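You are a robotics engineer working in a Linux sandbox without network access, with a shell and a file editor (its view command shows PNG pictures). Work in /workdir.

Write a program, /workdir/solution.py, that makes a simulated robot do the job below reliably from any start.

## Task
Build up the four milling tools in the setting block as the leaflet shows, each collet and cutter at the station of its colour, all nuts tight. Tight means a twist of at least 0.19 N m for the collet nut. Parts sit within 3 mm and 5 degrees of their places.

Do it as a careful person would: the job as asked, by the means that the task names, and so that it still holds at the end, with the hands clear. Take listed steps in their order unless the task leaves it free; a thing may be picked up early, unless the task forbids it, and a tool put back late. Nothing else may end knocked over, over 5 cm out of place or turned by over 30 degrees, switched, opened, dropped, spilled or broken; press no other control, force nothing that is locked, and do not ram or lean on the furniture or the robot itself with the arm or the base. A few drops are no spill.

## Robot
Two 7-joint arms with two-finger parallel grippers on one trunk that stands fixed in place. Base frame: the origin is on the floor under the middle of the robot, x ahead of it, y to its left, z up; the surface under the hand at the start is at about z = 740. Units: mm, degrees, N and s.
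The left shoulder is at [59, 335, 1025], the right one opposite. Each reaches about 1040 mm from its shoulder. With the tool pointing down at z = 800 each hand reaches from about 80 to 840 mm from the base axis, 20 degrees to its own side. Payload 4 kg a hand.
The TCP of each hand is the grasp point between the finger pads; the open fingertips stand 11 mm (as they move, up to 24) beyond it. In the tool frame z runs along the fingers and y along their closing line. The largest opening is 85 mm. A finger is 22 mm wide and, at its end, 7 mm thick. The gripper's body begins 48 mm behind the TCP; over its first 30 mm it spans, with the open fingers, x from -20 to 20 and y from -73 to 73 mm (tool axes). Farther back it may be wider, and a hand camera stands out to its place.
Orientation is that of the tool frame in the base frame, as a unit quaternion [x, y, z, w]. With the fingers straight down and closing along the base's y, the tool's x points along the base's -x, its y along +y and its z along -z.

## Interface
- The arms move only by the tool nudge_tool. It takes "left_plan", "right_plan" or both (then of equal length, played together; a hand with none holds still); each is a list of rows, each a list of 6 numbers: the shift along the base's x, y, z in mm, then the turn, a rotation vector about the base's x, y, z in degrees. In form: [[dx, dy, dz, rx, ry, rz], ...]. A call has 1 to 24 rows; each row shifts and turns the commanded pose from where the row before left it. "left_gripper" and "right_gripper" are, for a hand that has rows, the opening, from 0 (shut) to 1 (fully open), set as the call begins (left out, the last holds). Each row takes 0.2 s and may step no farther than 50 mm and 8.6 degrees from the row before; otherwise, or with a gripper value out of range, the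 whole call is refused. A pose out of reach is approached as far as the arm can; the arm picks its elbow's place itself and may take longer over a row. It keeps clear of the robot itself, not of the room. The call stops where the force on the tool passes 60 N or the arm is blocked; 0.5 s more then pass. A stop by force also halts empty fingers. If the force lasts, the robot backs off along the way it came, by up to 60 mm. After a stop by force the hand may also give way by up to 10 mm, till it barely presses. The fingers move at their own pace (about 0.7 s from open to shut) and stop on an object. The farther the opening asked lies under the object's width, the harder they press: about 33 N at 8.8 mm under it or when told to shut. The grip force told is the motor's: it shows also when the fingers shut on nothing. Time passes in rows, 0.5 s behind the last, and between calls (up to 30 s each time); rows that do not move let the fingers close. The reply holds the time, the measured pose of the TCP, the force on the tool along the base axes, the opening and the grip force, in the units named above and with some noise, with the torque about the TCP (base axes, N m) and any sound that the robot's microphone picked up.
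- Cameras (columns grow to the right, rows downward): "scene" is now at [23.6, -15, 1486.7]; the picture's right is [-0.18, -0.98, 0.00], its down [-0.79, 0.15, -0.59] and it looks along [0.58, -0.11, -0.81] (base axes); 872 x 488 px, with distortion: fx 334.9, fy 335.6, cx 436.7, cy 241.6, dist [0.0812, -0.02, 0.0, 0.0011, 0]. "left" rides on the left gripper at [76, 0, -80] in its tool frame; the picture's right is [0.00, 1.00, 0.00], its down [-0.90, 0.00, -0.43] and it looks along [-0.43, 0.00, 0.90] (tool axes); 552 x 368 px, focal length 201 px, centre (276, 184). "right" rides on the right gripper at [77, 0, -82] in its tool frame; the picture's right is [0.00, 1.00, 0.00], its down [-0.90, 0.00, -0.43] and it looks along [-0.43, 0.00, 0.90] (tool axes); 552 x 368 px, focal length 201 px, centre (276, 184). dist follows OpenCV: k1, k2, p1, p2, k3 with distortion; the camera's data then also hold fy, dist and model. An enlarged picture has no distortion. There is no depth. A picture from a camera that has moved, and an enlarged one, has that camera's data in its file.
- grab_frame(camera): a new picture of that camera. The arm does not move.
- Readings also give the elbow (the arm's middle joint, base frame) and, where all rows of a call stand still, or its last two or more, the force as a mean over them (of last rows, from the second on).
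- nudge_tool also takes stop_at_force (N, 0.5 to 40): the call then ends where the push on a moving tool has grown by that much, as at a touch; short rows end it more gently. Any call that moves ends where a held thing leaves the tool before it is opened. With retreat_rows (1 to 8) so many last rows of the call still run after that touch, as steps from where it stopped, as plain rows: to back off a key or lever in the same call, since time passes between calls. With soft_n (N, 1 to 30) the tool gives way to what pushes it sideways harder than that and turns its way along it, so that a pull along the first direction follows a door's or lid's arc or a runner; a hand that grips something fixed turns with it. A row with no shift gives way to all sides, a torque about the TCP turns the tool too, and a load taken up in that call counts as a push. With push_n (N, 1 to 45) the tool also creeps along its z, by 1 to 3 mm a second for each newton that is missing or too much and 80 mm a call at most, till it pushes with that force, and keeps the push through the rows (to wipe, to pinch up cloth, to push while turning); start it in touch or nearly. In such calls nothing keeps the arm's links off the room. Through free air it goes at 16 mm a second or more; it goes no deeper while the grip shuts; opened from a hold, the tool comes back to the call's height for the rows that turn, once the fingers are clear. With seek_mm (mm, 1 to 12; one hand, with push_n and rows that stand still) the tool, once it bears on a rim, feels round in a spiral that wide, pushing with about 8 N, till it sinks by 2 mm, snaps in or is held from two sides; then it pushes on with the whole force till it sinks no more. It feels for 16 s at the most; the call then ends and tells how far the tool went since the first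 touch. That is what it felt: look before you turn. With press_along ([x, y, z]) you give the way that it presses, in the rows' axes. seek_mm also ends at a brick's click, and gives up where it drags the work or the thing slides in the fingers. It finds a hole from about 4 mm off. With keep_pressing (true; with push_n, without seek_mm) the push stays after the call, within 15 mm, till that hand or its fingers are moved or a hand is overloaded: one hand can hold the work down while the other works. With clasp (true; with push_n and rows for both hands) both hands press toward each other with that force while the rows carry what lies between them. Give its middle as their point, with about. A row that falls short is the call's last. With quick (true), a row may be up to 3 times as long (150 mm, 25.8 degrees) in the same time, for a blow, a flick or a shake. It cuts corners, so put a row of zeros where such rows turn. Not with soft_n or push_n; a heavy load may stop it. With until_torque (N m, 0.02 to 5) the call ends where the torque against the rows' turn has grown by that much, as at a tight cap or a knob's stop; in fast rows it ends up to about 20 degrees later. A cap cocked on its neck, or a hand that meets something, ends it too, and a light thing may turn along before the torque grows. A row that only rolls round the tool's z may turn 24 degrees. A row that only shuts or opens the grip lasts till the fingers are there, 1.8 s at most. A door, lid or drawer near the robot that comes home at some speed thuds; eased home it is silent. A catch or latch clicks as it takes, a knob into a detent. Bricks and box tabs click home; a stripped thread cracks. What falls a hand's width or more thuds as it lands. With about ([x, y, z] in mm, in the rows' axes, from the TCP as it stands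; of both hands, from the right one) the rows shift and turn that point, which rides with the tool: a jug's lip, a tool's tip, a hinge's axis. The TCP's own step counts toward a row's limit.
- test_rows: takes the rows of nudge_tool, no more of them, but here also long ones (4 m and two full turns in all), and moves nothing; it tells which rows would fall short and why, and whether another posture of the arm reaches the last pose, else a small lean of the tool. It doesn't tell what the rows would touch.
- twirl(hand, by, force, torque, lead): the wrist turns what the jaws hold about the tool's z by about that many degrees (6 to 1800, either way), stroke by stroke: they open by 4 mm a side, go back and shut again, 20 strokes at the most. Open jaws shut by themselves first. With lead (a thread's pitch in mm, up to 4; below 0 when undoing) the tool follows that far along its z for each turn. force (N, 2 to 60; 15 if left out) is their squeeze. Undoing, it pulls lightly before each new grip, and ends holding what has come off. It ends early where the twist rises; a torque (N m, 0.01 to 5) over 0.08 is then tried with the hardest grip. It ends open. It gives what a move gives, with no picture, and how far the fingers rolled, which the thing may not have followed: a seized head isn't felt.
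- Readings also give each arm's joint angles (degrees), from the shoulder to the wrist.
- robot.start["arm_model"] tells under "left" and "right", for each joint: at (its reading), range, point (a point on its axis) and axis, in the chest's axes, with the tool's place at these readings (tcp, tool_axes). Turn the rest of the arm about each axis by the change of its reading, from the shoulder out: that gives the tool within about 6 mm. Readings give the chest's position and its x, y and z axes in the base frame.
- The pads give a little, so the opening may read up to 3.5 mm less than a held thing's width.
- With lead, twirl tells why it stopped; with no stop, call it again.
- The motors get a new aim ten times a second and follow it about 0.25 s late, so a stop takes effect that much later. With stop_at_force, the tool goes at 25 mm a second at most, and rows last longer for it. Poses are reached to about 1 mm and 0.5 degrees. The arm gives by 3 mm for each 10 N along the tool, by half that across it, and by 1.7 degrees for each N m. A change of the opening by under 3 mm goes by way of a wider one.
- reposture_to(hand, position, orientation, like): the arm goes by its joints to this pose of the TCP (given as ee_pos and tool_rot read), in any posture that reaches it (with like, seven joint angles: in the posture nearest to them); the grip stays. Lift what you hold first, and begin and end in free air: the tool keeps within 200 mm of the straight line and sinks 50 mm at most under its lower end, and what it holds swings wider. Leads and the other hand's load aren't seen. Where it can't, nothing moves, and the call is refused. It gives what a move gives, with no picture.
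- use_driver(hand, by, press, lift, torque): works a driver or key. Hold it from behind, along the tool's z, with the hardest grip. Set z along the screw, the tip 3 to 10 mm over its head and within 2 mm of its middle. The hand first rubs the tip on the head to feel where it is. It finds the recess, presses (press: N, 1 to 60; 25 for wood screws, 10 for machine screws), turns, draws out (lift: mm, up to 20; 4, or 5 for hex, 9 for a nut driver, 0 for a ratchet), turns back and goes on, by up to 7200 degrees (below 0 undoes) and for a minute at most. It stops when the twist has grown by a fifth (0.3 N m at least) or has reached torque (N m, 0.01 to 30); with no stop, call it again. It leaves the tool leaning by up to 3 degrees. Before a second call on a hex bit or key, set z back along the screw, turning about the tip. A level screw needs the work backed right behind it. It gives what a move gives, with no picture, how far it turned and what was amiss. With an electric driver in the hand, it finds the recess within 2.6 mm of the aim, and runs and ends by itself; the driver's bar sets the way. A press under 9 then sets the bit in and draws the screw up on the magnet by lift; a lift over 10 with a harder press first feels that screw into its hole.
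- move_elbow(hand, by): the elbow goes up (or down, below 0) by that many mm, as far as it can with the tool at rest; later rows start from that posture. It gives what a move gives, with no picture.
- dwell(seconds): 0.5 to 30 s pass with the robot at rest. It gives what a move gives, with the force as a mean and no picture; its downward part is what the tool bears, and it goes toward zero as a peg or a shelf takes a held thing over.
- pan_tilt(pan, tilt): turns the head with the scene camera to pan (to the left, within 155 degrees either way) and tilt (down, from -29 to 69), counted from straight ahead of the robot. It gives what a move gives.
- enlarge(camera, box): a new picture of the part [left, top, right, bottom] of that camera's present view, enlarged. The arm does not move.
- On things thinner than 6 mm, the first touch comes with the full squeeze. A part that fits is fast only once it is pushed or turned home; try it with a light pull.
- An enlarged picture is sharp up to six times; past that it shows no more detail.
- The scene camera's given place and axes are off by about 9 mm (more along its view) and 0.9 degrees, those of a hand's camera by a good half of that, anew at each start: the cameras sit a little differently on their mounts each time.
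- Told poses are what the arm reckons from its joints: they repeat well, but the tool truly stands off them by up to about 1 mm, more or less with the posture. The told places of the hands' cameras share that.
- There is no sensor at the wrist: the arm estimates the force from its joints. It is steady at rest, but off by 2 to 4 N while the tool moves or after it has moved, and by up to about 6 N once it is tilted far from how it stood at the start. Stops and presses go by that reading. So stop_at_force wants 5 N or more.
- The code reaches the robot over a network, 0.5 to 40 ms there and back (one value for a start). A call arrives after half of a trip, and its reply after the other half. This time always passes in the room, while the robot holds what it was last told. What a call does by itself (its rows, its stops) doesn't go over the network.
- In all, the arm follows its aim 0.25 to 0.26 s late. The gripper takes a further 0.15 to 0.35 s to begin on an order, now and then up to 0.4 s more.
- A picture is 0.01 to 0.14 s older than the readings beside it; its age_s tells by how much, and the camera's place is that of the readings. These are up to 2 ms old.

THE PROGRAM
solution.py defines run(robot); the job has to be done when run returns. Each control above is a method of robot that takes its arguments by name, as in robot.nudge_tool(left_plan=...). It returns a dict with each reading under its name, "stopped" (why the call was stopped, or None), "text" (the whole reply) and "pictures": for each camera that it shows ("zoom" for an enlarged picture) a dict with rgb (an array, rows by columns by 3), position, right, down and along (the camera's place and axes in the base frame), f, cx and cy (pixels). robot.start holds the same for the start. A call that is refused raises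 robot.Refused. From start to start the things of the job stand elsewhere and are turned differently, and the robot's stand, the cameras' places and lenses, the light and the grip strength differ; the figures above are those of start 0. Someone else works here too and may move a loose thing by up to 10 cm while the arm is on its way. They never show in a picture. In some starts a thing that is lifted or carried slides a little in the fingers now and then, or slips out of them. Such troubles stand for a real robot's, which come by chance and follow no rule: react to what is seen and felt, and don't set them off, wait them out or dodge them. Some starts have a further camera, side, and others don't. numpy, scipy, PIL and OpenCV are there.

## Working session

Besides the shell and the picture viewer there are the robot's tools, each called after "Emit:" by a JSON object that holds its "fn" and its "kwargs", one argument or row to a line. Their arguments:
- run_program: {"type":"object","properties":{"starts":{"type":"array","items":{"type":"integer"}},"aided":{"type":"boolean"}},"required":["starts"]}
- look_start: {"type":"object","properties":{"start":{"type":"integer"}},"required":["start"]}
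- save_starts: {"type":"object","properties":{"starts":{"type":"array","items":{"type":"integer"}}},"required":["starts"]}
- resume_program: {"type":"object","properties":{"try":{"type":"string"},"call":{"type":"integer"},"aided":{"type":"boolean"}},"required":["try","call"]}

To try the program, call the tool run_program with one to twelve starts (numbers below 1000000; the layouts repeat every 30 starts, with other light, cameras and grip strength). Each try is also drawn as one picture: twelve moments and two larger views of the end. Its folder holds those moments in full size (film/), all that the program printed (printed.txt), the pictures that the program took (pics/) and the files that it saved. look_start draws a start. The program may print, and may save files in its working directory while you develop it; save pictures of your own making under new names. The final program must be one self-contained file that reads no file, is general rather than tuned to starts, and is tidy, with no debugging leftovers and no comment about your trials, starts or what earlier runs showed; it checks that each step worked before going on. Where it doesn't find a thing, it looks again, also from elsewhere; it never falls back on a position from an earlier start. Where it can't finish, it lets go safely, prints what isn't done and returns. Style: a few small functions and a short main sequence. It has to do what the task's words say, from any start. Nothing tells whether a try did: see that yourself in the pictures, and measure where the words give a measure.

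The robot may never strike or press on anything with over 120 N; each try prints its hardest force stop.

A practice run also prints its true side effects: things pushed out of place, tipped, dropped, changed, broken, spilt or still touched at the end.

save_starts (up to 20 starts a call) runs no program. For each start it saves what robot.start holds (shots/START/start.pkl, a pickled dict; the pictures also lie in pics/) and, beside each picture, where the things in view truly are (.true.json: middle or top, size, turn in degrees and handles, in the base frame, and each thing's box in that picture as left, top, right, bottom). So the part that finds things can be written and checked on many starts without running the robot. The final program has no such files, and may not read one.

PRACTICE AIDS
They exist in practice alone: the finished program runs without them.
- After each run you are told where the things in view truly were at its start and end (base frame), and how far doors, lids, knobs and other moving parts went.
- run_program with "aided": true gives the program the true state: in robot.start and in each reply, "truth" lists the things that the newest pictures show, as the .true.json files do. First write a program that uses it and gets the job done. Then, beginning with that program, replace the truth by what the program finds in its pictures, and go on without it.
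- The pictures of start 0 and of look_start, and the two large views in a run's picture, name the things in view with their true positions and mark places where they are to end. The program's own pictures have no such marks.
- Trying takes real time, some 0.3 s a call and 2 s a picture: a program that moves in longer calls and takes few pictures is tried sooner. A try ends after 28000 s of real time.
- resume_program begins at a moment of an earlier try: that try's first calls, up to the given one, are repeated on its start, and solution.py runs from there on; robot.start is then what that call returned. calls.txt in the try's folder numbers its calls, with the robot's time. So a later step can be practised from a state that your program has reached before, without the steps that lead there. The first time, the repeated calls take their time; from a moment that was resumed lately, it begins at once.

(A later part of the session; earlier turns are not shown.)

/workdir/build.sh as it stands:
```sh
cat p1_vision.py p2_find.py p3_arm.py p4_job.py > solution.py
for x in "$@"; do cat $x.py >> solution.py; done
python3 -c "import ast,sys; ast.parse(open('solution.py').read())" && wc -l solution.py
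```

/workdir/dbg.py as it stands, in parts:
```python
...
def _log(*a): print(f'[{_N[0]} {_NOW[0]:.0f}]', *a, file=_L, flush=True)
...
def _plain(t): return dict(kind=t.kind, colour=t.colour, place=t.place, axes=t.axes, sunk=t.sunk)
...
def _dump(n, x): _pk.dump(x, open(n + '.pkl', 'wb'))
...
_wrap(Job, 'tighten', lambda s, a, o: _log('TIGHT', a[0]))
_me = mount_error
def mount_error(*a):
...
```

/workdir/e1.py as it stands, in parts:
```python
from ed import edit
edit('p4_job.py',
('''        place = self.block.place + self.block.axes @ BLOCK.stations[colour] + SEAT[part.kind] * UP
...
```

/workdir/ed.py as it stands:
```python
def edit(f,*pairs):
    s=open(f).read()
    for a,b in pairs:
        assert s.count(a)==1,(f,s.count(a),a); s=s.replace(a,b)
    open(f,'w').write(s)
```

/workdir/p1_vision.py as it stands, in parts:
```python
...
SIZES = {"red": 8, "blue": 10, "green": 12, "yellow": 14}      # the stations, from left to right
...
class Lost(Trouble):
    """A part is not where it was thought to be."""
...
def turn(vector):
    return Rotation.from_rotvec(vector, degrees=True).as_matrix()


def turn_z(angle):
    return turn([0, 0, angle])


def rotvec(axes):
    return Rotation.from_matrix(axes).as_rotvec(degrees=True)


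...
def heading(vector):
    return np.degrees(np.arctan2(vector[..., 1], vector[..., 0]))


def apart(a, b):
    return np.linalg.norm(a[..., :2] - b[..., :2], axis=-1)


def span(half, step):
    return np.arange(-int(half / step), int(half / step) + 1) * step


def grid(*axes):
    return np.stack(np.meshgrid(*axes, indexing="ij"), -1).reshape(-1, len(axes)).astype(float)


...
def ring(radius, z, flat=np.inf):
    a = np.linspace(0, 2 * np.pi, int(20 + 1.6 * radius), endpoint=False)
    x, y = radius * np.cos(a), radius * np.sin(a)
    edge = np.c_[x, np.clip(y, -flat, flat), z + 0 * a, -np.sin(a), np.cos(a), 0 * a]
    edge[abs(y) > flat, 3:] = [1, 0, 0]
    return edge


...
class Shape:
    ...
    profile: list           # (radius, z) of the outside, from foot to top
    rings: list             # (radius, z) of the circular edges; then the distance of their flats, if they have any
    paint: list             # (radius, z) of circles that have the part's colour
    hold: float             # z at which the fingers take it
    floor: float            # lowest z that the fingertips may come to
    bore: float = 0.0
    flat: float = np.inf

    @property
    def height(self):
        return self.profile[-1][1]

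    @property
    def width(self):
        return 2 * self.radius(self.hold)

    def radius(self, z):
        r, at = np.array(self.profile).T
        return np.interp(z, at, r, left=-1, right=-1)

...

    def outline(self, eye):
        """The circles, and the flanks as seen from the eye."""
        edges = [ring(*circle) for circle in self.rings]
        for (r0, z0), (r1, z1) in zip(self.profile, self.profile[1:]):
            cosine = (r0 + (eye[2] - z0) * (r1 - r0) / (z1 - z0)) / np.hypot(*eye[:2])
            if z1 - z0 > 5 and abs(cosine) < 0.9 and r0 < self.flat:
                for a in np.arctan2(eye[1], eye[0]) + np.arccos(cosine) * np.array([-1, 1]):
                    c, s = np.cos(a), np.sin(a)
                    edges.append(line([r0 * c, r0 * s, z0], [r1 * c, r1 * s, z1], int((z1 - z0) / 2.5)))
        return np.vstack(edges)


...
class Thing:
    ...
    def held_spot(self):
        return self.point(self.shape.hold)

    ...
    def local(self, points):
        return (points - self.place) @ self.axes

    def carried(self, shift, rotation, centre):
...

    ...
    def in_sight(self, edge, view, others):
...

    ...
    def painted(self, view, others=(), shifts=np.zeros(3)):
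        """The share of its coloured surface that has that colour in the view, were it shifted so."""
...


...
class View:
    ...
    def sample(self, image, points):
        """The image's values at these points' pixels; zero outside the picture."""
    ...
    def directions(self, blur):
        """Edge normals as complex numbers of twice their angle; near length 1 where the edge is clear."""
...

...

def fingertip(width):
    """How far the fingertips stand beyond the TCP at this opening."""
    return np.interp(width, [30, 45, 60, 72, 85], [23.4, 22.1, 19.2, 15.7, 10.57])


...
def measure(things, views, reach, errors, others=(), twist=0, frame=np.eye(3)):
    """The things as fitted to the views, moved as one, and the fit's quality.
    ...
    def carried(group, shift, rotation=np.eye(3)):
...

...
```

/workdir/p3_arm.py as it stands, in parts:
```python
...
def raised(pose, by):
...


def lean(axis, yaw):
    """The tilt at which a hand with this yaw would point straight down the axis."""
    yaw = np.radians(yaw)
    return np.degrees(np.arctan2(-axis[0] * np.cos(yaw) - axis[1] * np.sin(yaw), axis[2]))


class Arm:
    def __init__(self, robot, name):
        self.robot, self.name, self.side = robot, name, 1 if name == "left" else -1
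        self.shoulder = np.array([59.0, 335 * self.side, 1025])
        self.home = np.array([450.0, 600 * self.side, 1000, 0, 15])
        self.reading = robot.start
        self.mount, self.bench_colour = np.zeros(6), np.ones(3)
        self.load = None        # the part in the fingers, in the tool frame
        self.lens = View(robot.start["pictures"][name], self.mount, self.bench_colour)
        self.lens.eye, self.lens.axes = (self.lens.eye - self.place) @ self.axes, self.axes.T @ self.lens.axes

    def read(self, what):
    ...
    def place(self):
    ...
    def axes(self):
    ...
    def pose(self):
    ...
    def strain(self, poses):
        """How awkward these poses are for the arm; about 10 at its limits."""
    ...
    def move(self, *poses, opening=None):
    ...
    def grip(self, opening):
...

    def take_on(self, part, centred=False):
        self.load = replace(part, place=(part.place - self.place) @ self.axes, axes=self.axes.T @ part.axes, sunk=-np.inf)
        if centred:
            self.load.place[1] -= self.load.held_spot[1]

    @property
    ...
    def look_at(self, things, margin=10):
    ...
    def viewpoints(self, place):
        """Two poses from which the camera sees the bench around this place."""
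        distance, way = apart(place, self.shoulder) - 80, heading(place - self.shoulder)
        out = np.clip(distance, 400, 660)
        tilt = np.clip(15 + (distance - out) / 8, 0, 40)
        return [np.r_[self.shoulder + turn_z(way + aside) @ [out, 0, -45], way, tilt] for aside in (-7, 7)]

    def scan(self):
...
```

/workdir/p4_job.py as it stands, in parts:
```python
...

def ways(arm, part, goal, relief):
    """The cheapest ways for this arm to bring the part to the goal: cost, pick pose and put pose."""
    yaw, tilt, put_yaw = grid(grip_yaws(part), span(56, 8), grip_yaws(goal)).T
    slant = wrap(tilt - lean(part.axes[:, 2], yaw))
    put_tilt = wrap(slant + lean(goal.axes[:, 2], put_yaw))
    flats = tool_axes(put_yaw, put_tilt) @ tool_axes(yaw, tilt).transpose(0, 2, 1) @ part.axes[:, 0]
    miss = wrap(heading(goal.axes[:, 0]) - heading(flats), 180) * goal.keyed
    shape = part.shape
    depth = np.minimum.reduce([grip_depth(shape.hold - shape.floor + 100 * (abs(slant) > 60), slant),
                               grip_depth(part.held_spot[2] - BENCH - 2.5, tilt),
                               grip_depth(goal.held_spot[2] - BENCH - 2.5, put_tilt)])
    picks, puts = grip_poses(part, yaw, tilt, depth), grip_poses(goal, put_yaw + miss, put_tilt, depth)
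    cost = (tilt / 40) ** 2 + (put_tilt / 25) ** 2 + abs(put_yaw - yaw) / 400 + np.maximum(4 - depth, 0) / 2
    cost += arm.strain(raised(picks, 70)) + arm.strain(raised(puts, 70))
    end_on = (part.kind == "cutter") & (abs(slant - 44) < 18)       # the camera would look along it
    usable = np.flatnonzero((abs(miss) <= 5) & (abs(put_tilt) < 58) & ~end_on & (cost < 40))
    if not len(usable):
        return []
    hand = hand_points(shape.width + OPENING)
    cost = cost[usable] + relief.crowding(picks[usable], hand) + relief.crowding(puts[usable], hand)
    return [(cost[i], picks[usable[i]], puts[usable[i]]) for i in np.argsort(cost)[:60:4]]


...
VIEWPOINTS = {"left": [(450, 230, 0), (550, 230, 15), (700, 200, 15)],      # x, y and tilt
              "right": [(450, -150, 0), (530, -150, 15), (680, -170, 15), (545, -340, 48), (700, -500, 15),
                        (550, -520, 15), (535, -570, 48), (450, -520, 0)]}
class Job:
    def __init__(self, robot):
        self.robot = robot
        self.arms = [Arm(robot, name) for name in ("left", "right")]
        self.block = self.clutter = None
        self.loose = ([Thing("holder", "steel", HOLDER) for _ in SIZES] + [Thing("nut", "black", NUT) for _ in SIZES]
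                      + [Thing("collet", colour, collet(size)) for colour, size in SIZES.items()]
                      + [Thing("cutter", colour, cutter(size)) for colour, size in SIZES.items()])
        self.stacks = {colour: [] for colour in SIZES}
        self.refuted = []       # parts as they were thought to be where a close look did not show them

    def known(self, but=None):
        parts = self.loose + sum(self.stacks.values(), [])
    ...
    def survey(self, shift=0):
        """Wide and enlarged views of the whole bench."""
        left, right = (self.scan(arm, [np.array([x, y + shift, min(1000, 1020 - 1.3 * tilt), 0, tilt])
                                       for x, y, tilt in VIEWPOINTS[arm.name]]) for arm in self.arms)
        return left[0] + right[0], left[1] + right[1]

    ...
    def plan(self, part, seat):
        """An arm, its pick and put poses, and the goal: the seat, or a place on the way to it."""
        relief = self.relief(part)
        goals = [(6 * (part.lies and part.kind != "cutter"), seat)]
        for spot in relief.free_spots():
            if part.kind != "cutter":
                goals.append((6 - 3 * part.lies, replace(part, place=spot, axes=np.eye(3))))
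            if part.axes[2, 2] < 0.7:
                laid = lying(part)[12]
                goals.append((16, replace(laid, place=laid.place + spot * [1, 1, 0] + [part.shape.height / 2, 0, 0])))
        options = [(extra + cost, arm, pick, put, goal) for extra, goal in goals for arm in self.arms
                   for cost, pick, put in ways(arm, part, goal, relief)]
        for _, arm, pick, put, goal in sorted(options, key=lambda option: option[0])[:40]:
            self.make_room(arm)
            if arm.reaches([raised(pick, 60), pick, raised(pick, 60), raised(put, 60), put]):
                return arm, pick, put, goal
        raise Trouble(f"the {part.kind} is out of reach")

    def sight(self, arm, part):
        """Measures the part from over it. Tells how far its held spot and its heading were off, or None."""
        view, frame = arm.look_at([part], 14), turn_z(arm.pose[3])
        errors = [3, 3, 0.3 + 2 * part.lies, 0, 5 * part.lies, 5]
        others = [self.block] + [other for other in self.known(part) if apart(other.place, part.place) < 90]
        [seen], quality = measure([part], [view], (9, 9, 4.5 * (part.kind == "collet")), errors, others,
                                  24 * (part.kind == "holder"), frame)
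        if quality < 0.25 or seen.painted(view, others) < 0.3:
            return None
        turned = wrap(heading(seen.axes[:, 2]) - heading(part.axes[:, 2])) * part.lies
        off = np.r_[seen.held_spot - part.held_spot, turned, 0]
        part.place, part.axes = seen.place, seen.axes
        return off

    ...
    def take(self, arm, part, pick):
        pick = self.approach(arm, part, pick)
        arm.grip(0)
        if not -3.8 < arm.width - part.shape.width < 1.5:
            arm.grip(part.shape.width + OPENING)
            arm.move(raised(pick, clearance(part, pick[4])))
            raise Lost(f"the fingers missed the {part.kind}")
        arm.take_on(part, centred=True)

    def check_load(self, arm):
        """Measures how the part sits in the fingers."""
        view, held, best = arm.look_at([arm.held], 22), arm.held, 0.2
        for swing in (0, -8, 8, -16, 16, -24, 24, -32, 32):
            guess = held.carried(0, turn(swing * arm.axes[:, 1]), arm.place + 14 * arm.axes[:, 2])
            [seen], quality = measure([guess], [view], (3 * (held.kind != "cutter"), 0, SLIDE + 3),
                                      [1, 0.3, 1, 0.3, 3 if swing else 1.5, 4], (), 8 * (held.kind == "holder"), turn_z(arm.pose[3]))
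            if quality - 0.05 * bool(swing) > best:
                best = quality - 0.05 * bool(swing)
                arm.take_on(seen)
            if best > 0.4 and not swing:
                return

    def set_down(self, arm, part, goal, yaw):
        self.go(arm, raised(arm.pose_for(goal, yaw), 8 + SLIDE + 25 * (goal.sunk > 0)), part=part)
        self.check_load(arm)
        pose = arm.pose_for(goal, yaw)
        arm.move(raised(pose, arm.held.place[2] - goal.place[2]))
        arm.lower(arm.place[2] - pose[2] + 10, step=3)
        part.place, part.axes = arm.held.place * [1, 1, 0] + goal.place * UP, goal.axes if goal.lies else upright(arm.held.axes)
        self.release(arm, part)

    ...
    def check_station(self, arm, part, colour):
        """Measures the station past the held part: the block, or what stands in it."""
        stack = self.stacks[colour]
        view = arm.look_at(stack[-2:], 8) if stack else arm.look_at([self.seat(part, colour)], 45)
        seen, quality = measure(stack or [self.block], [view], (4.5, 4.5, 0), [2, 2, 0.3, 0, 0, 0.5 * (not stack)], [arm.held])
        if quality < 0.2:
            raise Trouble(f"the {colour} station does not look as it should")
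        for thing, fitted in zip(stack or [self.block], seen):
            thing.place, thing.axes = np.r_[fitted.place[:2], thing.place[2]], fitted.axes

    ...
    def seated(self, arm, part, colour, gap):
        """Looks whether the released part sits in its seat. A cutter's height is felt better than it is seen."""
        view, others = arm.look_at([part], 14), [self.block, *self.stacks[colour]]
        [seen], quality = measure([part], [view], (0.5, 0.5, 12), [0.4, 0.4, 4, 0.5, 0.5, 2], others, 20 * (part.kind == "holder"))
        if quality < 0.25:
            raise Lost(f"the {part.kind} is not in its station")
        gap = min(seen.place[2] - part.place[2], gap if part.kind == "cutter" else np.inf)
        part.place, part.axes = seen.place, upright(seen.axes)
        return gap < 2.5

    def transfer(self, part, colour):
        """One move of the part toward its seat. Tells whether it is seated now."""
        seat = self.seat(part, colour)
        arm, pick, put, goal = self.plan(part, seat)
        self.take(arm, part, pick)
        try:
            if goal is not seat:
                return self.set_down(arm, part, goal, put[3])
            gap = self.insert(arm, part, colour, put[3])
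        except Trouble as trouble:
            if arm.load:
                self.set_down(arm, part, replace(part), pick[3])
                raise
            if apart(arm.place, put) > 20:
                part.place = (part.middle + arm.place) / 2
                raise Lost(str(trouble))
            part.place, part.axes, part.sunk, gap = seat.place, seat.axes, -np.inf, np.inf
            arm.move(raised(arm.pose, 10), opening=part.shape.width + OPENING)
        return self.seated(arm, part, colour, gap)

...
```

```bash
cd /workdir && python3 - <<'E'
from ed import edit
edit('p1_vision.py',
('''    def outline(self, eye):
        """The circles, and the flanks as seen from the eye."""
''','''    def skin(self):
        """Samples all over the outside."""
        circles = [(self.radius(z), z, self.flat) for z in np.arange(0, self.height, 1.5)]
        return np.vstack([ring(*circle) for circle in circles + self.rings])

    def outline(self, eye):
        """The circles, and the flanks as seen from the eye."""
'''),
('''def fingertip(width):''','''def likeness(part, before, guess, view, shifts):
    """For each shift of the guess, how much it looks in the view as the part did before: 1 at best."""
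    skin = part.in_sight(part.shape.skin(), before, ())[:, :3]
    was = before.sample(before.directions(2), skin)
    now = view.sample(view.directions(2) * view.clear, guess.place + part.local(skin) @ guess.axes.T + shifts[:, None])
    return (now @ was.conj()).real / np.sqrt((abs(now) ** 2).sum(1) * (abs(was) ** 2).sum() + 1)


def fingertip(width):'''))
edit('p3_arm.py',
('''        self.load = None        # the part in the fingers, in the tool frame
''','''        self.load = None        # the part in the fingers, in the tool frame
        self.gripped = None     # that part as it was gripped: in the tool frame, in the base frame, and a view of it
'''),
('''    @property
    def held(self):
        return replace(self.load, place=self.place + self.axes @ self.load.place, axes=self.axes @ self.load.axes)
''','''    def in_base(self, load):
        return replace(load, place=self.place + self.axes @ load.place, axes=self.axes @ load.axes)

    @property
    def held(self):
        return self.in_base(self.load)

    def check_load(self):
        """Follows how the part has slid and swung in the fingers since it was gripped, and measures it there."""
        load, part, before = self.gripped
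        view, frame, guesses = self.look_at([self.in_base(load)], 22), turn_z(self.pose[3]), []
        slides = grid(span(12, 1.5), [0], np.arange(-28, 8))
        for swing in span(40, 4):
            guess = self.in_base(load).carried(0, turn(swing * self.axes[:, 1]), self.place + 14 * self.axes[:, 2])
            doubt = np.minimum(abs(slides[:, 0]) / 30 + abs(slides[:, 2]) / 100 + abs(swing) / 100, 0.15)
            scores = likeness(part, before, guess, view, slides @ frame.T) - doubt
            guesses.append((scores.max(), guess.carried(frame @ slides[scores.argmax()], np.eye(3), guess.place)))
        guess = max(guesses, key=lambda scored: scored[0])[1]
        [seen], quality = measure([guess], [view], (1.5, 0, 1.5), [1, 0.3, 1, 0.3, 1.5, 4], (), 8 * (part.kind == "holder"), frame)
        self.take_on(seen if quality > 0.25 else guess)
'''),
('''    def take_on(self, part, centred=False):
        self.load = replace(part, place=(part.place - self.place) @ self.axes, axes=self.axes.T @ part.axes, sunk=-np.inf)
        if centred:
            self.load.place[1] -= self.load.held_spot[1]
''','''    def take_on(self, part):
        self.load = replace(part, place=(part.place - self.place) @ self.axes, axes=self.axes.T @ part.axes, sunk=-np.inf)

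    def note_grip(self, part):
        """Notes how the part sits, and how it looks, now that the fingers have centred it."""
        self.take_on(part)
        self.load.place[1] -= self.load.held_spot[1]
        self.gripped = self.load, replace(self.held, sunk=part.sunk), self.look_at([self.held], 22)
'''),
('''        """Two poses from which the camera sees the bench around this place."""
        distance, way = apart(place, self.shoulder) - 80, heading(place - self.shoulder)
        out = np.clip(distance, 400, 660)
        tilt = np.clip(15 + (distance - out) / 8, 0, 40)
        return [np.r_[self.shoulder + turn_z(way + aside) @ [out, 0, -45], way, tilt] for aside in (-7, 7)]
''','''        """Two poses from which the camera sees the bench around this place: from above, and at a slant."""
        distance, way = apart(place, self.shoulder), heading(place - self.shoulder)
        outs = np.clip(distance - np.array([80, 220]), [400, 490], 660)
        return [viewpoint(*(self.shoulder + turn_z(way + aside) @ [out, 0, 0])[:2], way, np.clip((distance - out - 15) / 4.3, 0, 48))
                for aside, out in zip((-7, 7), outs)]
'''),
('''def lean(axis, yaw):''','''def viewpoint(x, y, yaw, tilt):
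    return np.array([x, y, min(1000, 1020 - 1.3 * tilt), yaw, tilt])


def lean(axis, yaw):'''))
s=open('p4_job.py').read()
a=s.index('    def check_load(self, arm):'); b=s.index('    def set_down(')
open('p4_job.py','w').write((s[:a]+s[b:]).replace('self.check_load(arm)','arm.check_load()'))
edit('p4_job.py',
('arm.take_on(part, centred=True)','arm.note_grip(part)'),
('''[np.array([x, y + shift, min(1000, 1020 - 1.3 * tilt), 0, tilt])
                                       for x, y, tilt in VIEWPOINTS[arm.name]]) for arm in self.arms)''',
'''[viewpoint(x, y + shift, 0, tilt) for x, y, tilt in VIEWPOINTS[arm.name]])
                       for arm in self.arms)'''),
('4.5 * (part.kind == "collet")','1.5 * (part.kind == "collet")'),
('def ways(arm, part, goal, relief):','def ways(arm, part, goal, relief, failed):'),
('''    cost += arm.strain(raised(picks, 70)) + arm.strain(raised(puts, 70))
''','''    cost += arm.strain(raised(picks, 70)) + arm.strain(raised(puts, 70))
    cost += sum(2.0 * (abs(picks - pick) < [20, 20, 20, 35, 12]).all(1) for pick in failed)
'''),
('in ways(arm, part, goal, relief)]','in ways(arm, part, goal, relief, self.failed)]'),
('''        self.refuted = []       # parts as they were thought to be where a close look did not show them
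''','''        self.refuted = []       # parts as they were thought to be where a close look did not show them
        self.failed = []        # pick poses that did not get their part
'''),
('''        self.take(arm, part, pick)
        try:
''','''        self.failed.append(pick)
        self.take(arm, part, pick)
        self.failed.pop()
        try:
'''),
('''        seen, quality = measure(stack or [self.block], [view], (4.5, 4.5, 0), [2, 2, 0.3, 0, 0, 0.5 * (not stack)], [arm.held])
''','''        others = [arm.held] + [other for beside in self.stacks.values() if beside is not stack for other in beside]
        seen, quality = measure(stack or [self.block], [view], (4.5, 4.5, 0), [2, 2, 0.3, 0, 0, 0.5 * (not stack)], others)
'''),
('''        if quality < 0.25:
            raise Lost(f"the {part.kind} is not in its station")''','''        if quality < 0.25 or seen.painted(view, others) < 0.2:
            raise Lost(f"the {part.kind} is not in its station")'''))
E
cat notight.py; cat mock.py | head -80
```

```text
_tg = Job.tighten
Job.tighten = lambda s, c: _tg(s, c) if c == 'yellow' else None
# dry run of the control flow on a perfect kinematic robot (no vision)
exec(open('dev.py').read())
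import json
s=int(sys.argv[1]); start=pickle.load(open(f'shots/{s}/start.pkl','rb'))
T=json.load(open(f'shots/{s}/pics/000_scene.true.json')); T=T if isinstance(T,list) else [v for v in T.values() if isinstance(v,list)][0]
class Mock:
    class Refused(Exception): pass
    def __init__(s): s.start=start; s.r={k:v for k,v in start.items() if k!='pictures'}; s.n=0; s.rows=0
    def out(s,**k): return {**s.r,'stopped':None,'text':'',**k}
    def j(s,h,R,p):
        az=heading(np.array(p)-[59,335 if h=='left' else -335,0]); s.r[h+'_joint angles']=[0]*6+[wrap((heading(R[:,1])+90-az)*(-1 if h=='left' else 1)-20)]
        s.r[h+'_ee_pos']=list(p); s.r[h+'_tool_rot']=list(Rotation.from_matrix(R).as_quat())
    def nudge_tool(s,**k):
        h='left' if 'left_plan' in k else 'right'; p=np.array(s.r[h+'_ee_pos']); R=Rotation.from_quat(s.r[h+'_tool_rot']).as_matrix(); s.n+=1
        assert 1<=len(k[h+'_plan'])<=24; json.dumps(k)
        for r in k[h+'_plan']:
            assert np.linalg.norm(r[:3])<=50 and np.linalg.norm(r[3:])<=8.6,r
            p=p+r[:3]; R=turn(r[3:])@R; s.rows+=1
        s.j(h,R,p)
        if h+'_gripper' in k: s.r[h+'_grip_width']=85*k[h+'_gripper'] or s.r[h+'_grip_width']-OPENING-1
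        return s.out()
    def reposture_to(s,hand,position,orientation,like): s.j(hand,Rotation.from_quat(orientation).as_matrix(),position); return s.out()
    def test_rows(s,**k): json.dumps(k); assert len(list(k.values())[0])<=24; return {}
    def enlarge(s,camera,box): return {'pictures':{'zoom':start['pictures'][camera]}}
    def twirl(s,**k): return s.out(**{'fingers rolled':1250,'stopped':'the twist at the wrist rose to the torque'})
mount_error=lambda *a:(np.zeros(6),1)
measure=lambda things,*a,**k:(things,1)
Thing.painted=lambda *a:1
find_block=lambda v:Thing('block','steel',BLOCK,np.array([630.,-100 if s==0 else -250,779]))
clutter_map=lambda v:as_map(bench_spots(CELL,0)[:,0]*0+BENCH)
def search(views,wanted,block):
    o=[]
    for p,t in [(r[-1] if t['tilt'] else r[0],t) for r in wanted for t in T]:
        if NAMES.get(t['name'])==(p.kind,p.colour) and bool(t['tilt'])==p.lies:
            A=turn_z(t['yaw']) if not t['tilt'] else turn_z(-85)@turn([0,84,0]); o.append((1,replace(p,axes=A,place=np.array(t['centre'])-A[:,2]*p.shape.height/2)))
    return o
_p=Job.plan
def plan(s,part,seat):
    o=_p(s,part,seat)
    if len(sys.argv)>2: print(part.kind,part.colour,o[0].name,o[1].round(),o[2].round(),'seat' if o[3] is seat else 'STAGE')
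    return o
Job.plan=plan
m=Mock(); run(m); print(m.n,'calls',m.rows,'rows')
```

```bash
cd /workdir && cat > hooks.py <<'E'

# ======== DEV ONLY: made-up slides at one station, drops at another
_H = {}
_ji = Job.__init__
def _jinit(s, robot):
    _ji(s, robot); r = _H['rng'] = np.random.default_rng(int(abs(sum(robot.start['left_ee_pos']) * 10)))
    _H['slide'], _H['drop'] = r.permutation(list(SIZES))[:2]; _H['done'] = set(); _log('HOOK', _H['slide'], _H['drop'])
Job.__init__ = _jinit
_fp = Job.fit_part
def _fit(s, kind, colour):
    _H['now'] = kind, colour
    if colour in (_H['slide'], _H['drop']): _fp(s, kind, colour)
Job.fit_part = _fit
Job.tighten = lambda s, c: None
_go = Job.go
def _hgo(s, arm, pose, opening=None, part=None):
    now, r = _H['now'], _H['rng']
    if arm.load and now not in _H['done']:
        _H['done'].add(now); load, arm.load = arm.load, None; w = arm.width
        if now[1] == _H['slide']:
            by = r.uniform(*{'holder': (8, 19), 'collet': (4, 9), 'cutter': (8, 19), 'nut': (5, 13)}[now[0]]); _log('HOOK slide', round(by, 1))
            arm.grip(w + 8); arm.move(raised(arm.pose, by)); arm.grip(0); arm.load = load
        elif now[0] in _DROPS:
            t = arm.pose[4]; _log('HOOK drop')
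            arm.move(raised(arm.pose, 55 + 25 * (now[0] == 'cutter')))
            arm.move(arm.pose + [0, 0, 0, 0, (35 if t < 12 else -35) * (1 + .3 * (now[0] == 'nut'))]); arm.grip(w + 20); arm.load = load; arm.grip(0)
        else: arm.load = load
    _go(s, arm, pose, opening, part)
Job.go = _hgo
_DROPS = ('holder', 'collet', 'cutter', 'nut')
E
python3 - <<'E'
from ed import edit
edit('/workdir/dbg.py',('''_me = mount_error''','''_cl = Arm.check_load
def _check(s):
    _cl(s); load, part, before = s.gripped; base = s.in_base(load)
    _dump(f'g{len(_REC)-1}', dict(part=_plain(part), before=before.args, base=_plain(base), place=s.place, axes=s.axes, yaw=s.pose[3]))
    _log(' LOAD slid', (s.held.held_spot - base.held_spot) @ turn_z(s.pose[3]), 'swung', round(rotvec(s.held.axes @ base.axes.T) @ s.axes[:, 1]))
Arm.check_load = _check
_me = mount_error'''))
E
python3 mock.py 1 && bash build.sh dbg hooks
```

```text
The red tool is not finished: the nut did not screw down.
The blue tool is not finished: the nut did not screw down.
The green tool is not finished: the nut did not screw down.
The yellow tool is not finished: the nut did not screw down.
226 calls 1538 rows
1351 solution.py
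```

Emit:
{"fn": "run_program", "kwargs": {
  "starts": [32,33,35,36,39,40,42,43],
  "aided": true
}}

```text
start 32: the program ran to its end; ended at 439 s after 476 calls; force stops 8, the hardest at 85 N; side effects: none; picture: runs/015_start32/film.png
truly, at the start (base frame, mm): tool holder middle [772.0, -285.0, 780.0], turned -146.0 degrees; red collet middle [418.0, -543.0, 758.0], turned 21.0 degrees; twist drill middle [727.0, -509.0, 786.0], turned -126.0 degrees; tool holder middle [904.0, 145.0, 780.0], turned 129.0 degrees; blue collet middle [422.0, -383.0, 758.0], turned -109.0 degrees; end mill middle [668.0, -590.0, 786.0], turned -126.0 degrees; tool holder middle [864.0, 53.0, 780.0], turned 112.0 degrees; green collet middle [575.0, -701.0, 751.0], turned 17.0 degrees; ball mill middle [756.0, -468.0, 786.0], turned -126.0 degrees; tool holder middle [752.0, -120.0, 780.0], turned -167.0 degrees; yellow collet middle [512.0, -508.0, 758.0], turned 140.0 degrees; reamer middle [698.0, -549.0, 786.0], turned -126.0 degrees; collet nut middle [597.0, 229.0, 753.0], turned -34.0 degrees; collet nut middle [384.0, -20.0, 753.0], turned 23.0 degrees; collet nut middle [440.0, -120.0, 753.0], turned 177.0 degrees; collet nut middle [521.0, -194.0, 753.0], turned -144.0 degrees
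truly, at the end (base frame, mm): tool holder middle [772.0, -285.0, 780.0], turned -146.0 degrees; red collet middle [630.0, -136.0, 828.0], turned 148.0 degrees; tool holder middle [630.0, -137.0, 793.0], turned 92.0 degrees; blue collet middle [422.0, -383.0, 758.0], turned -109.0 degrees; end mill middle [668.0, -590.0, 786.0], turned -126.0 degrees; tool holder middle [821.0, 145.0, 762.0], turned -143.0 degrees; green collet middle [575.0, -701.0, 751.0], turned 17.0 degrees; ball mill middle [756.0, -468.0, 786.0], turned -126.0 degrees; tool holder middle [752.0, -120.0, 780.0], turned -167.0 degrees; yellow collet middle [512.0, -508.0, 758.0], turned 140.0 degrees; reamer middle [698.0, -549.0, 786.0], turned -126.0 degrees; collet nut middle [597.0, 229.0, 753.0], turned -34.0 degrees; collet nut middle [384.0, -20.0, 753.0], turned 23.0 degrees; collet nut middle [440.0, -120.0, 753.0], turned 177.0 degrees; collet nut middle [521.0, -194.0, 753.0], turned -144.0 degrees; collet rack middle [587.0, -575.0, 748.0], turned -93.0 degrees
red station: the holder slipped out of the fingers; trying again
blue station: the right arm did not get to its place (stopped in row 2 (right hand): the force on the tool passed its limit at 60 N (the readings are from after the stop); the commanded pose is now the measured one); trying again
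blue station: the right arm did not get to its place (stopped in row 9 (right hand): the force on the tool passed its limit at 85 N (the readings are from after the stop); the commanded pose is now the measured one); trying again
blue station: the right arm did not get to its place (stopped in row 8 (right hand): the force on the tool passed its limit at 79 N (the readings are from after the stop); the commanded pose is now the measured one); trying again
blue station: the right arm did not get to its place (stopped in row 8 (right hand): the force on the tool passed its limit at 66 N (the readings are from after the stop); the commanded pose is now the measured one); trying again
blue station: the right arm did not get to its place (stopped in row 8 (right hand): the force on the tool passed its limit at 82 N (the readings are from after the stop); the commanded pose is now the measured one); trying again
blue station: the right arm did not get to its place (stopped in row 8 (right hand): the force on the tool passed its limit at 81 N (the readings are from after the stop); the commanded pose is now the measured one); trying again
blue station: the right arm did not get to its place (stopped in row 8 (right hand): the force on the tool passed its limit at 77 N (the readings are from after the stop); the commanded pose is now the measured one); trying again
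blue station: the right arm did not get to its place (stopped in row 8 (right hand): the force on the tool passed its limit at 78 N (the readings are from after the stop); the commanded pose is now the measured one); trying again
red station: the collet slipped out of the fingers; trying again
red station: the cutter slipped out of the fingers; trying again
The blue tool is not finished: the holder could not be fitted.
The red tool is not finished: the cutter was not found.

start 33: the program ran to its end; ended at 530 s after 500 calls; force stops 0; side effects: none; picture: runs/015_start33/film.png
truly, at the start (base frame, mm): tool holder middle [654.0, -57.0, 780.0], turned 6.0 degrees; red collet middle [509.0, -579.0, 758.0], turned -157.0 degrees; twist drill middle [794.0, -563.0, 786.0], turned -58.0 degrees; tool holder middle [558.0, -299.0, 780.0], turned 114.0 degrees; blue collet middle [549.0, -457.0, 758.0], turned -132.0 degrees; end mill middle [847.0, -647.0, 786.0], turned -58.0 degrees; tool holder middle [761.0, -326.0, 780.0], turned -152.0 degrees; green collet middle [558.0, -620.0, 758.0], turned -10.0 degrees; ball mill middle [767.0, -520.0, 786.0], turned -58.0 degrees; tool holder middle [638.0, 217.0, 780.0], turned 170.0 degrees; yellow collet middle [444.0, -405.0, 758.0], turned -83.0 degrees; reamer middle [820.0, -605.0, 786.0], turned -58.0 degrees; collet nut middle [456.0, 161.0, 753.0], turned 113.0 degrees; collet nut middle [543.0, -9.0, 753.0], turned -103.0 degrees; collet nut middle [570.0, 115.0, 753.0], turned -146.0 degrees; collet nut middle [557.0, -221.0, 753.0], turned 39.0 degrees
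truly, at the end (base frame, mm): tool holder middle [680.0, -212.0, 793.0], turned 90.0 degrees; red collet middle [681.0, -136.0, 828.0], turned -158.0 degrees; twist drill middle [538.0, -199.0, 744.0], turned -84.0 degrees; tool holder middle [558.0, -299.0, 780.0], turned 114.0 degrees; blue collet middle [602.0, -441.0, 752.0], turned -104.0 degrees; end mill middle [847.0, -647.0, 786.0], turned -58.0 degrees; tool holder middle [761.0, -326.0, 780.0], turned -152.0 degrees; green collet middle [558.0, -620.0, 758.0], turned -10.0 degrees; ball mill middle [767.0, -520.0, 786.0], turned -58.0 degrees; tool holder middle [680.0, -136.0, 793.0], turned 91.0 degrees; yellow collet middle [444.0, -405.0, 758.0], turned -83.0 degrees; reamer middle [820.0, -605.0, 786.0], turned -58.0 degrees; collet nut middle [456.0, 161.0, 753.0], turned 113.0 degrees; collet nut middle [543.0, -9.0, 753.0], turned -103.0 degrees; collet nut middle [570.0, 115.0, 753.0], turned -146.0 degrees; collet nut middle [556.0, -222.0, 753.0], turned 38.0 degrees
red station: the holder is not where it was; trying again
blue station: the holder slipped out of the fingers; trying again
blue station: the collet slipped out of the fingers; trying again
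blue station: the collet slipped out of the fingers; trying again
blue station: the fingers met something beside the collet; trying again
blue station: the fingers met something beside the collet; trying again
blue station: the fingers met something beside the collet; trying again
blue station: the fingers met something beside the collet; trying again
blue station: the fingers met something beside the collet; trying again
blue station: the fingers met something beside the collet; trying again
red station: the cutter is not in its station; trying again
The blue tool is not finished: the collet could not be fitted.
The red tool is not finished: the cutter was not found.

start 35: the program ran to its end; ended at 598 s after 456 calls; force stops 0; side effects: none; picture: runs/015_start35/film.png
truly, at the start (base frame, mm): tool holder middle [828.0, 111.0, 780.0], turned -20.0 degrees; red collet middle [417.0, -526.0, 758.0], turned 127.0 degrees; twist drill middle [715.0, -432.0, 786.0], turned -65.0 degrees; tool holder middle [392.0, -24.0, 780.0], turned 117.0 degrees; blue collet middle [526.0, -290.0, 758.0], turned 166.0 degrees; end mill middle [757.0, -523.0, 786.0], turned -65.0 degrees; tool holder middle [739.0, -231.0, 780.0], turned 37.0 degrees; green collet middle [659.0, -595.0, 758.0], turned -47.0 degrees; ball mill middle [695.0, -386.0, 786.0], turned -65.0 degrees; tool holder middle [737.0, -98.0, 780.0], turned -155.0 degrees; yellow collet middle [442.0, -397.0, 758.0], turned -54.0 degrees; reamer middle [736.0, -477.0, 786.0], turned -65.0 degrees; collet nut middle [541.0, 140.0, 753.0], turned -92.0 degrees; collet nut middle [395.0, 87.0, 753.0], turned -97.0 degrees; collet nut middle [499.0, 14.0, 753.0], turned 81.0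 degrees; collet nut middle [571.0, -6.0, 753.0], turned -84.0 degrees
truly, at the end (base frame, mm): tool holder middle [630.0, -238.0, 793.0], turned -92.0 degrees; red collet middle [417.0, -526.0, 758.0], turned 127.0 degrees; twist drill middle [715.0, -432.0, 786.0], turned -65.0 degrees; tool holder middle [345.0, -27.0, 762.0], turned 107.0 degrees; blue collet middle [526.0, -290.0, 758.0], turned 166.0 degrees; end mill middle [757.0, -523.0, 786.0], turned -65.0 degrees; tool holder middle [739.0, -231.0, 780.0], turned 37.0 degrees; green collet middle [630.0, -238.0, 828.0], turned -47.0 degrees; ball mill middle [630.0, -238.0, 844.0], turned -65.0 degrees; tool holder middle [737.0, -98.0, 780.0], turned -155.0 degrees; yellow collet middle [442.0, -397.0, 758.0], turned -54.0 degrees; reamer middle [736.0, -477.0, 786.0], turned -65.0 degrees; collet nut middle [630.0, -238.0, 843.0], turned -91.0 degrees; collet nut middle [395.0, 87.0, 753.0], turned -97.0 degrees; collet nut middle [499.0, 14.0, 753.0], turned 81.0 degrees; collet nut middle [571.0, -6.0, 753.0], turned -84.0 degrees
green station: the holder is not where it was; trying again
yellow station: the holder slipped out of the fingers; trying again
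yellow station: the holder is not where it was; trying again
yellow station: the holder is not where it was; trying again
yellow station: the holder is out of reach; trying again
yellow station: the holder is out of reach; trying again
yellow station: the holder is out of reach; trying again
yellow station: the holder is out of reach; trying again
yellow station: the holder is out of reach; trying again
The yellow tool is not finished: the holder could not be fitted.

start 36: the program ran to its end; ended at 932 s after 710 calls; force stops 0; side effects: none; picture: runs/015_start36/film.png
truly, at the start (base frame, mm): tool holder middle [623.0, 321.0, 780.0], turned -58.0 degrees; red collet middle [624.0, -479.0, 758.0], turned 74.0 degrees; twist drill middle [769.0, -464.0, 786.0], turned -115.0 degrees; tool holder middle [741.0, -43.0, 780.0], turned -81.0 degrees; blue collet middle [515.0, -288.0, 758.0], turned 54.0 degrees; end mill middle [726.0, -554.0, 786.0], turned -115.0 degrees; tool holder middle [523.0, -196.0, 780.0], turned -21.0 degrees; green collet middle [517.0, -647.0, 758.0], turned -62.0 degrees; ball mill middle [790.0, -419.0, 786.0], turned -115.0 degrees; tool holder middle [401.0, 152.0, 780.0], turned 156.0 degrees; yellow collet middle [491.0, -414.0, 758.0], turned -98.0 degrees; reamer middle [747.0, -509.0, 786.0], turned -115.0 degrees; collet nut middle [490.0, 325.0, 753.0], turned 121.0 degrees; collet nut middle [494.0, 211.0, 753.0], turned -6.0 degrees; collet nut middle [565.0, 142.0, 753.0], turned -72.0 degrees; collet nut middle [341.0, -45.0, 753.0], turned 25.0 degrees
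truly, at the end (base frame, mm): tool holder middle [630.0, -36.0, 793.0], turned -92.0 degrees; red collet middle [630.0, -36.0, 828.0], turned 114.0 degrees; twist drill middle [630.0, -36.0, 844.0], turned -115.0 degrees; tool holder middle [741.0, -43.0, 780.0], turned -81.0 degrees; blue collet middle [515.0, -288.0, 758.0], turned 54.0 degrees; end mill middle [726.0, -554.0, 786.0], turned -115.0 degrees; tool holder middle [523.0, -196.0, 780.0], turned -21.0 degrees; green collet middle [517.0, -647.0, 758.0], turned -62.0 degrees; ball mill middle [790.0, -419.0, 786.0], turned -115.0 degrees; tool holder middle [378.0, 258.0, 769.0], turned -173.0 degrees; yellow collet middle [491.0, -414.0, 758.0], turned -98.0 degrees; reamer middle [747.0, -509.0, 786.0], turned -115.0 degrees; collet nut middle [630.0, -36.0, 843.0], turned 121.0 degrees; collet nut middle [494.0, 211.0, 753.0], turned -6.0 degrees; collet nut middle [565.0, 142.0, 753.0], turned -72.0 degrees; collet nut middle [341.0, -45.0, 753.0], turned 25.0 degrees
green station: the holder slipped out of the fingers; trying again
green station: the holder is not where it was; trying again
green station: the holder is not where it was; trying again
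green station: the holder is not where it was; trying again
green station: the holder is not where it was; trying again
green station: the holder is not where it was; trying again
green station: the holder is not where it was; trying again
green station: the holder is not where it was; trying again
The green tool is not finished: the holder could not be fitted.

start 39: the program ran to its end; ended at 1010 s after 782 calls; force stops 0; side effects: none; picture: runs/015_start39/film.png
truly, at the start (base frame, mm): tool holder middle [533.0, -136.0, 780.0], turned -64.0 degrees; red collet middle [629.0, -516.0, 762.0], turned -90.0 degrees; twist drill middle [737.0, -476.0, 786.0], turned -65.0 degrees; tool holder middle [527.0, 295.0, 780.0], turned 12.0 degrees; blue collet middle [420.0, -372.0, 758.0], turned -170.0 degrees; end mill middle [779.0, -567.0, 786.0], turned -65.0 degrees; tool holder middle [680.0, 287.0, 780.0], turned 39.0 degrees; green collet middle [656.0, -641.0, 758.0], turned -72.0 degrees; ball mill middle [716.0, -430.0, 786.0], turned -65.0 degrees; tool holder middle [815.0, -160.0, 780.0], turned 158.0 degrees; yellow collet middle [494.0, -523.0, 758.0], turned 86.0 degrees; reamer middle [758.0, -521.0, 786.0], turned -65.0 degrees; collet nut middle [475.0, 176.0, 753.0], turned 109.0 degrees; collet nut middle [588.0, 174.0, 753.0], turned -90.0 degrees; collet nut middle [448.0, 46.0, 753.0], turned -138.0 degrees; collet nut middle [602.0, -2.0, 753.0], turned -6.0 degrees
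truly, at the end (base frame, mm): tool holder middle [533.0, -136.0, 780.0], turned -64.0 degrees; red collet middle [629.0, -516.0, 762.0], turned -90.0 degrees; twist drill middle [737.0, -476.0, 786.0], turned -65.0 degrees; tool holder middle [496.0, 191.0, 762.0], turned -27.0 degrees; blue collet middle [420.0, -372.0, 758.0], turned -170.0 degrees; end mill middle [779.0, -567.0, 786.0], turned -65.0 degrees; tool holder middle [680.0, -238.0, 793.0], turned 92.0 degrees; green collet middle [680.0, -238.0, 828.0], turned -75.0 degrees; ball mill middle [680.0, -238.0, 844.0], turned 75.0 degrees; tool holder middle [815.0, -160.0, 780.0], turned 158.0 degrees; yellow collet middle [494.0, -523.0, 758.0], turned 86.0 degrees; reamer middle [758.0, -521.0, 786.0], turned -65.0 degrees; collet nut middle [680.0, -238.0, 843.0], turned 124.0 degrees; collet nut middle [588.0, 174.0, 753.0], turned -90.0 degrees; collet nut middle [448.0, 46.0, 753.0], turned -138.0 degrees; collet nut middle [602.0, -2.0, 753.0], turned -6.0 degrees
blue station: the holder slipped out of the fingers; trying again
blue station: the holder is not where it was; trying again
blue station: the holder is not where it was; trying again
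blue station: the holder is not where it was; trying again
blue station: the holder is out of reach; trying again
blue station: the holder is out of reach; trying again
blue station: the holder is out of reach; trying again
blue station: the holder is out of reach; trying again
green station: the holder is not where it was; trying again
green station: the cutter does not go into the green station; trying again
green station: the cutter is not where it was; trying again
green station: the right arm did not get to its place (None); trying again
green station: the fingers missed the cutter; trying again
green station: the nut is not where it was; trying again
The blue tool is not finished: the holder could not be fitted.

start 40: the program ran to its end; ended at 863 s after 656 calls; force stops 0; side effects: none; picture: runs/015_start40/film.png
truly, at the start (base frame, mm): tool holder middle [440.0, -153.0, 780.0], turned -176.0 degrees; red collet middle [401.0, -423.0, 758.0], turned -133.0 degrees; tool holder middle [664.0, 255.0, 780.0], turned 133.0 degrees; blue collet middle [496.0, -395.0, 758.0], turned 95.0 degrees; end mill middle [752.0, -602.0, 786.0], turned -83.0 degrees; tool holder middle [855.0, 78.0, 780.0], turned 120.0 degrees; green collet middle [488.0, -597.0, 758.0], turned -2.0 degrees; ball mill middle [733.0, -453.0, 786.0], turned -83.0 degrees; tool holder middle [765.0, -299.0, 780.0], turned -146.0 degrees; yellow collet middle [419.0, -363.0, 758.0], turned -13.0 degrees; reamer middle [745.0, -552.0, 786.0], turned -83.0 degrees; collet nut middle [415.0, 169.0, 753.0], turned 123.0 degrees; collet nut middle [502.0, 92.0, 753.0], turned 162.0 degrees; collet nut middle [450.0, 20.0, 753.0], turned -96.0 degrees; collet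 nut middle [523.0, -59.0, 753.0], turned -153.0 degrees; collet rack middle [580.0, -510.0, 748.0], turned -90.0 degrees
truly, at the end (base frame, mm): tool holder middle [440.0, -153.0, 780.0], turned -177.0 degrees; red collet middle [401.0, -423.0, 758.0], turned -133.0 degrees; twist drill middle [739.0, -503.0, 786.0], turned -83.0 degrees; tool holder middle [630.0, -162.0, 793.0], turned 91.0 degrees; blue collet middle [630.0, -163.0, 828.0], turned 94.0 degrees; end mill middle [759.0, 14.0, 745.0], turned 85.0 degrees; tool holder middle [813.0, 153.0, 762.0], turned -138.0 degrees; green collet middle [488.0, -597.0, 758.0], turned -2.0 degrees; ball mill middle [733.0, -453.0, 786.0], turned -83.0 degrees; tool holder middle [765.0, -299.0, 780.0], turned -146.0 degrees; yellow collet middle [419.0, -363.0, 758.0], turned -13.0 degrees; reamer middle [745.0, -552.0, 786.0], turned -83.0 degrees; collet nut middle [415.0, 169.0, 753.0], turned 123.0 degrees; collet nut middle [502.0, 92.0, 753.0], turned 162.0 degrees; collet nut middle [450.0, 20.0, 753.0], turned -96.0 degrees; collet nut middle [523.0, -59.0, 753.0], turned -153.0 degrees
blue station: the holder is not where it was; trying again
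yellow station: the holder slipped out of the fingers; trying again
yellow station: the holder is not where it was; trying again
yellow station: the holder is not where it was; trying again
yellow station: the holder is not where it was; trying again
yellow station: the holder is not where it was; trying again
yellow station: the holder is out of reach; trying again
yellow station: the holder is out of reach; trying again
yellow station: the holder is out of reach; trying again
blue station: the cutter is not in its station; trying again
blue station: the fingers met something beside the cutter; trying again
blue station: the fingers met something beside the cutter; trying again
blue station: the fingers met something beside the cutter; trying again
blue station: the fingers met something beside the cutter; trying again
blue station: the fingers met something beside the cutter; trying again
blue station: the fingers met something beside the cutter; trying again
The yellow tool is not finished: the holder could not be fitted.
The blue tool is not finished: the cutter could not be fitted.

start 42: the program ran to its end; ended at 832 s after 647 calls; force stops 0; side effects: none; picture: runs/015_start42/film.png
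truly, at the start (base frame, mm): tool holder middle [619.0, 278.0, 780.0], turned -64.0 degrees; red collet middle [603.0, -454.0, 758.0], turned 40.0 degrees; twist drill middle [718.0, -501.0, 786.0], turned -104.0 degrees; tool holder middle [735.0, 176.0, 780.0], turned -47.0 degrees; blue collet middle [478.0, -349.0, 758.0], turned 43.0 degrees; end mill middle [694.0, -598.0, 786.0], turned -104.0 degrees; tool holder middle [706.0, -125.0, 780.0], turned 111.0 degrees; green collet middle [429.0, -604.0, 758.0], turned 54.0 degrees; ball mill middle [729.0, -452.0, 786.0], turned -104.0 degrees; tool holder middle [652.0, -34.0, 780.0], turned -176.0 degrees; yellow collet middle [443.0, -469.0, 758.0], turned 87.0 degrees; reamer middle [706.0, -550.0, 786.0], turned -104.0 degrees; collet nut middle [452.0, 324.0, 753.0], turned 168.0 degrees; collet nut middle [357.0, 195.0, 753.0], turned 87.0 degrees; collet nut middle [487.0, 103.0, 753.0], turned -117.0 degrees; collet nut middle [488.0, -115.0, 753.0], turned -48.0 degrees
truly, at the end (base frame, mm): tool holder middle [466.0, 264.0, 766.0], turned -77.0 degrees; red collet middle [602.0, -458.0, 758.0], turned 44.0 degrees; twist drill middle [718.0, -501.0, 786.0], turned -104.0 degrees; tool holder middle [580.0, -315.0, 793.0], turned -90.0 degrees; blue collet middle [478.0, -349.0, 758.0], turned 43.0 degrees; end mill middle [694.0, -598.0, 786.0], turned -104.0 degrees; tool holder middle [706.0, -125.0, 780.0], turned 111.0 degrees; green collet middle [429.0, -604.0, 758.0], turned 54.0 degrees; ball mill middle [729.0, -452.0, 786.0], turned -104.0 degrees; tool holder middle [652.0, -34.0, 780.0], turned -176.0 degrees; yellow collet middle [580.0, -314.0, 828.0], turned 87.0 degrees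; reamer middle [581.0, -315.0, 844.0], turned 59.0 degrees; collet nut middle [580.0, -315.0, 843.0], turned 156.0 degrees; collet nut middle [357.0, 195.0, 753.0], turned 87.0 degrees; collet nut middle [487.0, 103.0, 753.0], turned -117.0 degrees; collet nut middle [488.0, -115.0, 753.0], turned -48.0 degrees
green station: the holder slipped out of the fingers; trying again
green station: the holder is not where it was; trying again
green station: the holder is not where it was; trying again
green station: the holder is not where it was; trying again
green station: the holder is not where it was; trying again
green station: the holder is not where it was; trying again
green station: the holder is out of reach; trying again
green station: the holder is out of reach; trying again
yellow station: the cutter is not in its station; trying again
The green tool is not finished: the holder could not be fitted.

start 43: the program ran to its end; ended at 600 s after 436 calls; force stops 0; side effects: none; picture: runs/015_start43/film.png
truly, at the start (base frame, mm): tool holder middle [316.0, 162.0, 780.0], turned -94.0 degrees; red collet middle [396.0, -337.0, 758.0], turned -98.0 degrees; twist drill middle [634.0, -415.0, 786.0], turned -84.0 degrees; tool holder middle [842.0, 211.0, 780.0], turned -120.0 degrees; blue collet middle [541.0, -295.0, 758.0], turned 53.0 degrees; end mill middle [645.0, -514.0, 786.0], turned -84.0 degrees; tool holder middle [713.0, -50.0, 780.0], turned -55.0 degrees; green collet middle [383.0, -430.0, 758.0], turned 162.0 degrees; ball mill middle [629.0, -365.0, 786.0], turned -84.0 degrees; tool holder middle [722.0, -244.0, 780.0], turned -4.0 degrees; yellow collet middle [332.0, -319.0, 758.0], turned -154.0 degrees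; reamer middle [640.0, -464.0, 786.0], turned -84.0 degrees; collet nut middle [403.0, 281.0, 753.0], turned 13.0 degrees; collet nut middle [520.0, 252.0, 753.0], turned -168.0 degrees; collet nut middle [477.0, -10.0, 753.0], turned 139.0 degrees; collet nut middle [520.0, 134.0, 753.0], turned -102.0 degrees
truly, at the end (base frame, mm): tool holder middle [580.0, -214.0, 793.0], turned -90.0 degrees; red collet middle [396.0, -337.0, 758.0], turned -98.0 degrees; twist drill middle [634.0, -415.0, 786.0], turned -84.0 degrees; tool holder middle [765.0, 231.0, 762.0], turned -93.0 degrees; blue collet middle [541.0, -295.0, 758.0], turned 53.0 degrees; end mill middle [645.0, -514.0, 786.0], turned -84.0 degrees; tool holder middle [713.0, -50.0, 780.0], turned -55.0 degrees; green collet middle [383.0, -430.0, 758.0], turned 162.0 degrees; ball mill middle [629.0, -365.0, 786.0], turned -84.0 degrees; tool holder middle [722.0, -244.0, 780.0], turned -4.0 degrees; yellow collet middle [581.0, -214.0, 828.0], turned -133.0 degrees; reamer middle [580.0, -214.0, 844.0], turned -84.0 degrees; collet nut middle [580.0, -214.0, 843.0], turned 14.0 degrees; collet nut middle [520.0, 252.0, 753.0], turned -168.0 degrees; collet nut middle [477.0, -10.0, 753.0], turned 139.0 degrees; collet nut middle [520.0, 134.0, 753.0], turned -102.0 degrees
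red station: the holder slipped out of the fingers; trying again
red station: the holder is not where it was; trying again
red station: the holder is not where it was; trying again
red station: the holder is out of reach; trying again
red station: the holder is out of reach; trying again
red station: the holder is out of reach; trying again
red station: the holder is out of reach; trying again
red station: the holder is out of reach; trying again
yellow station: the nut is not where it was; trying again
The red tool is not finished: the holder could not be fitted.
```

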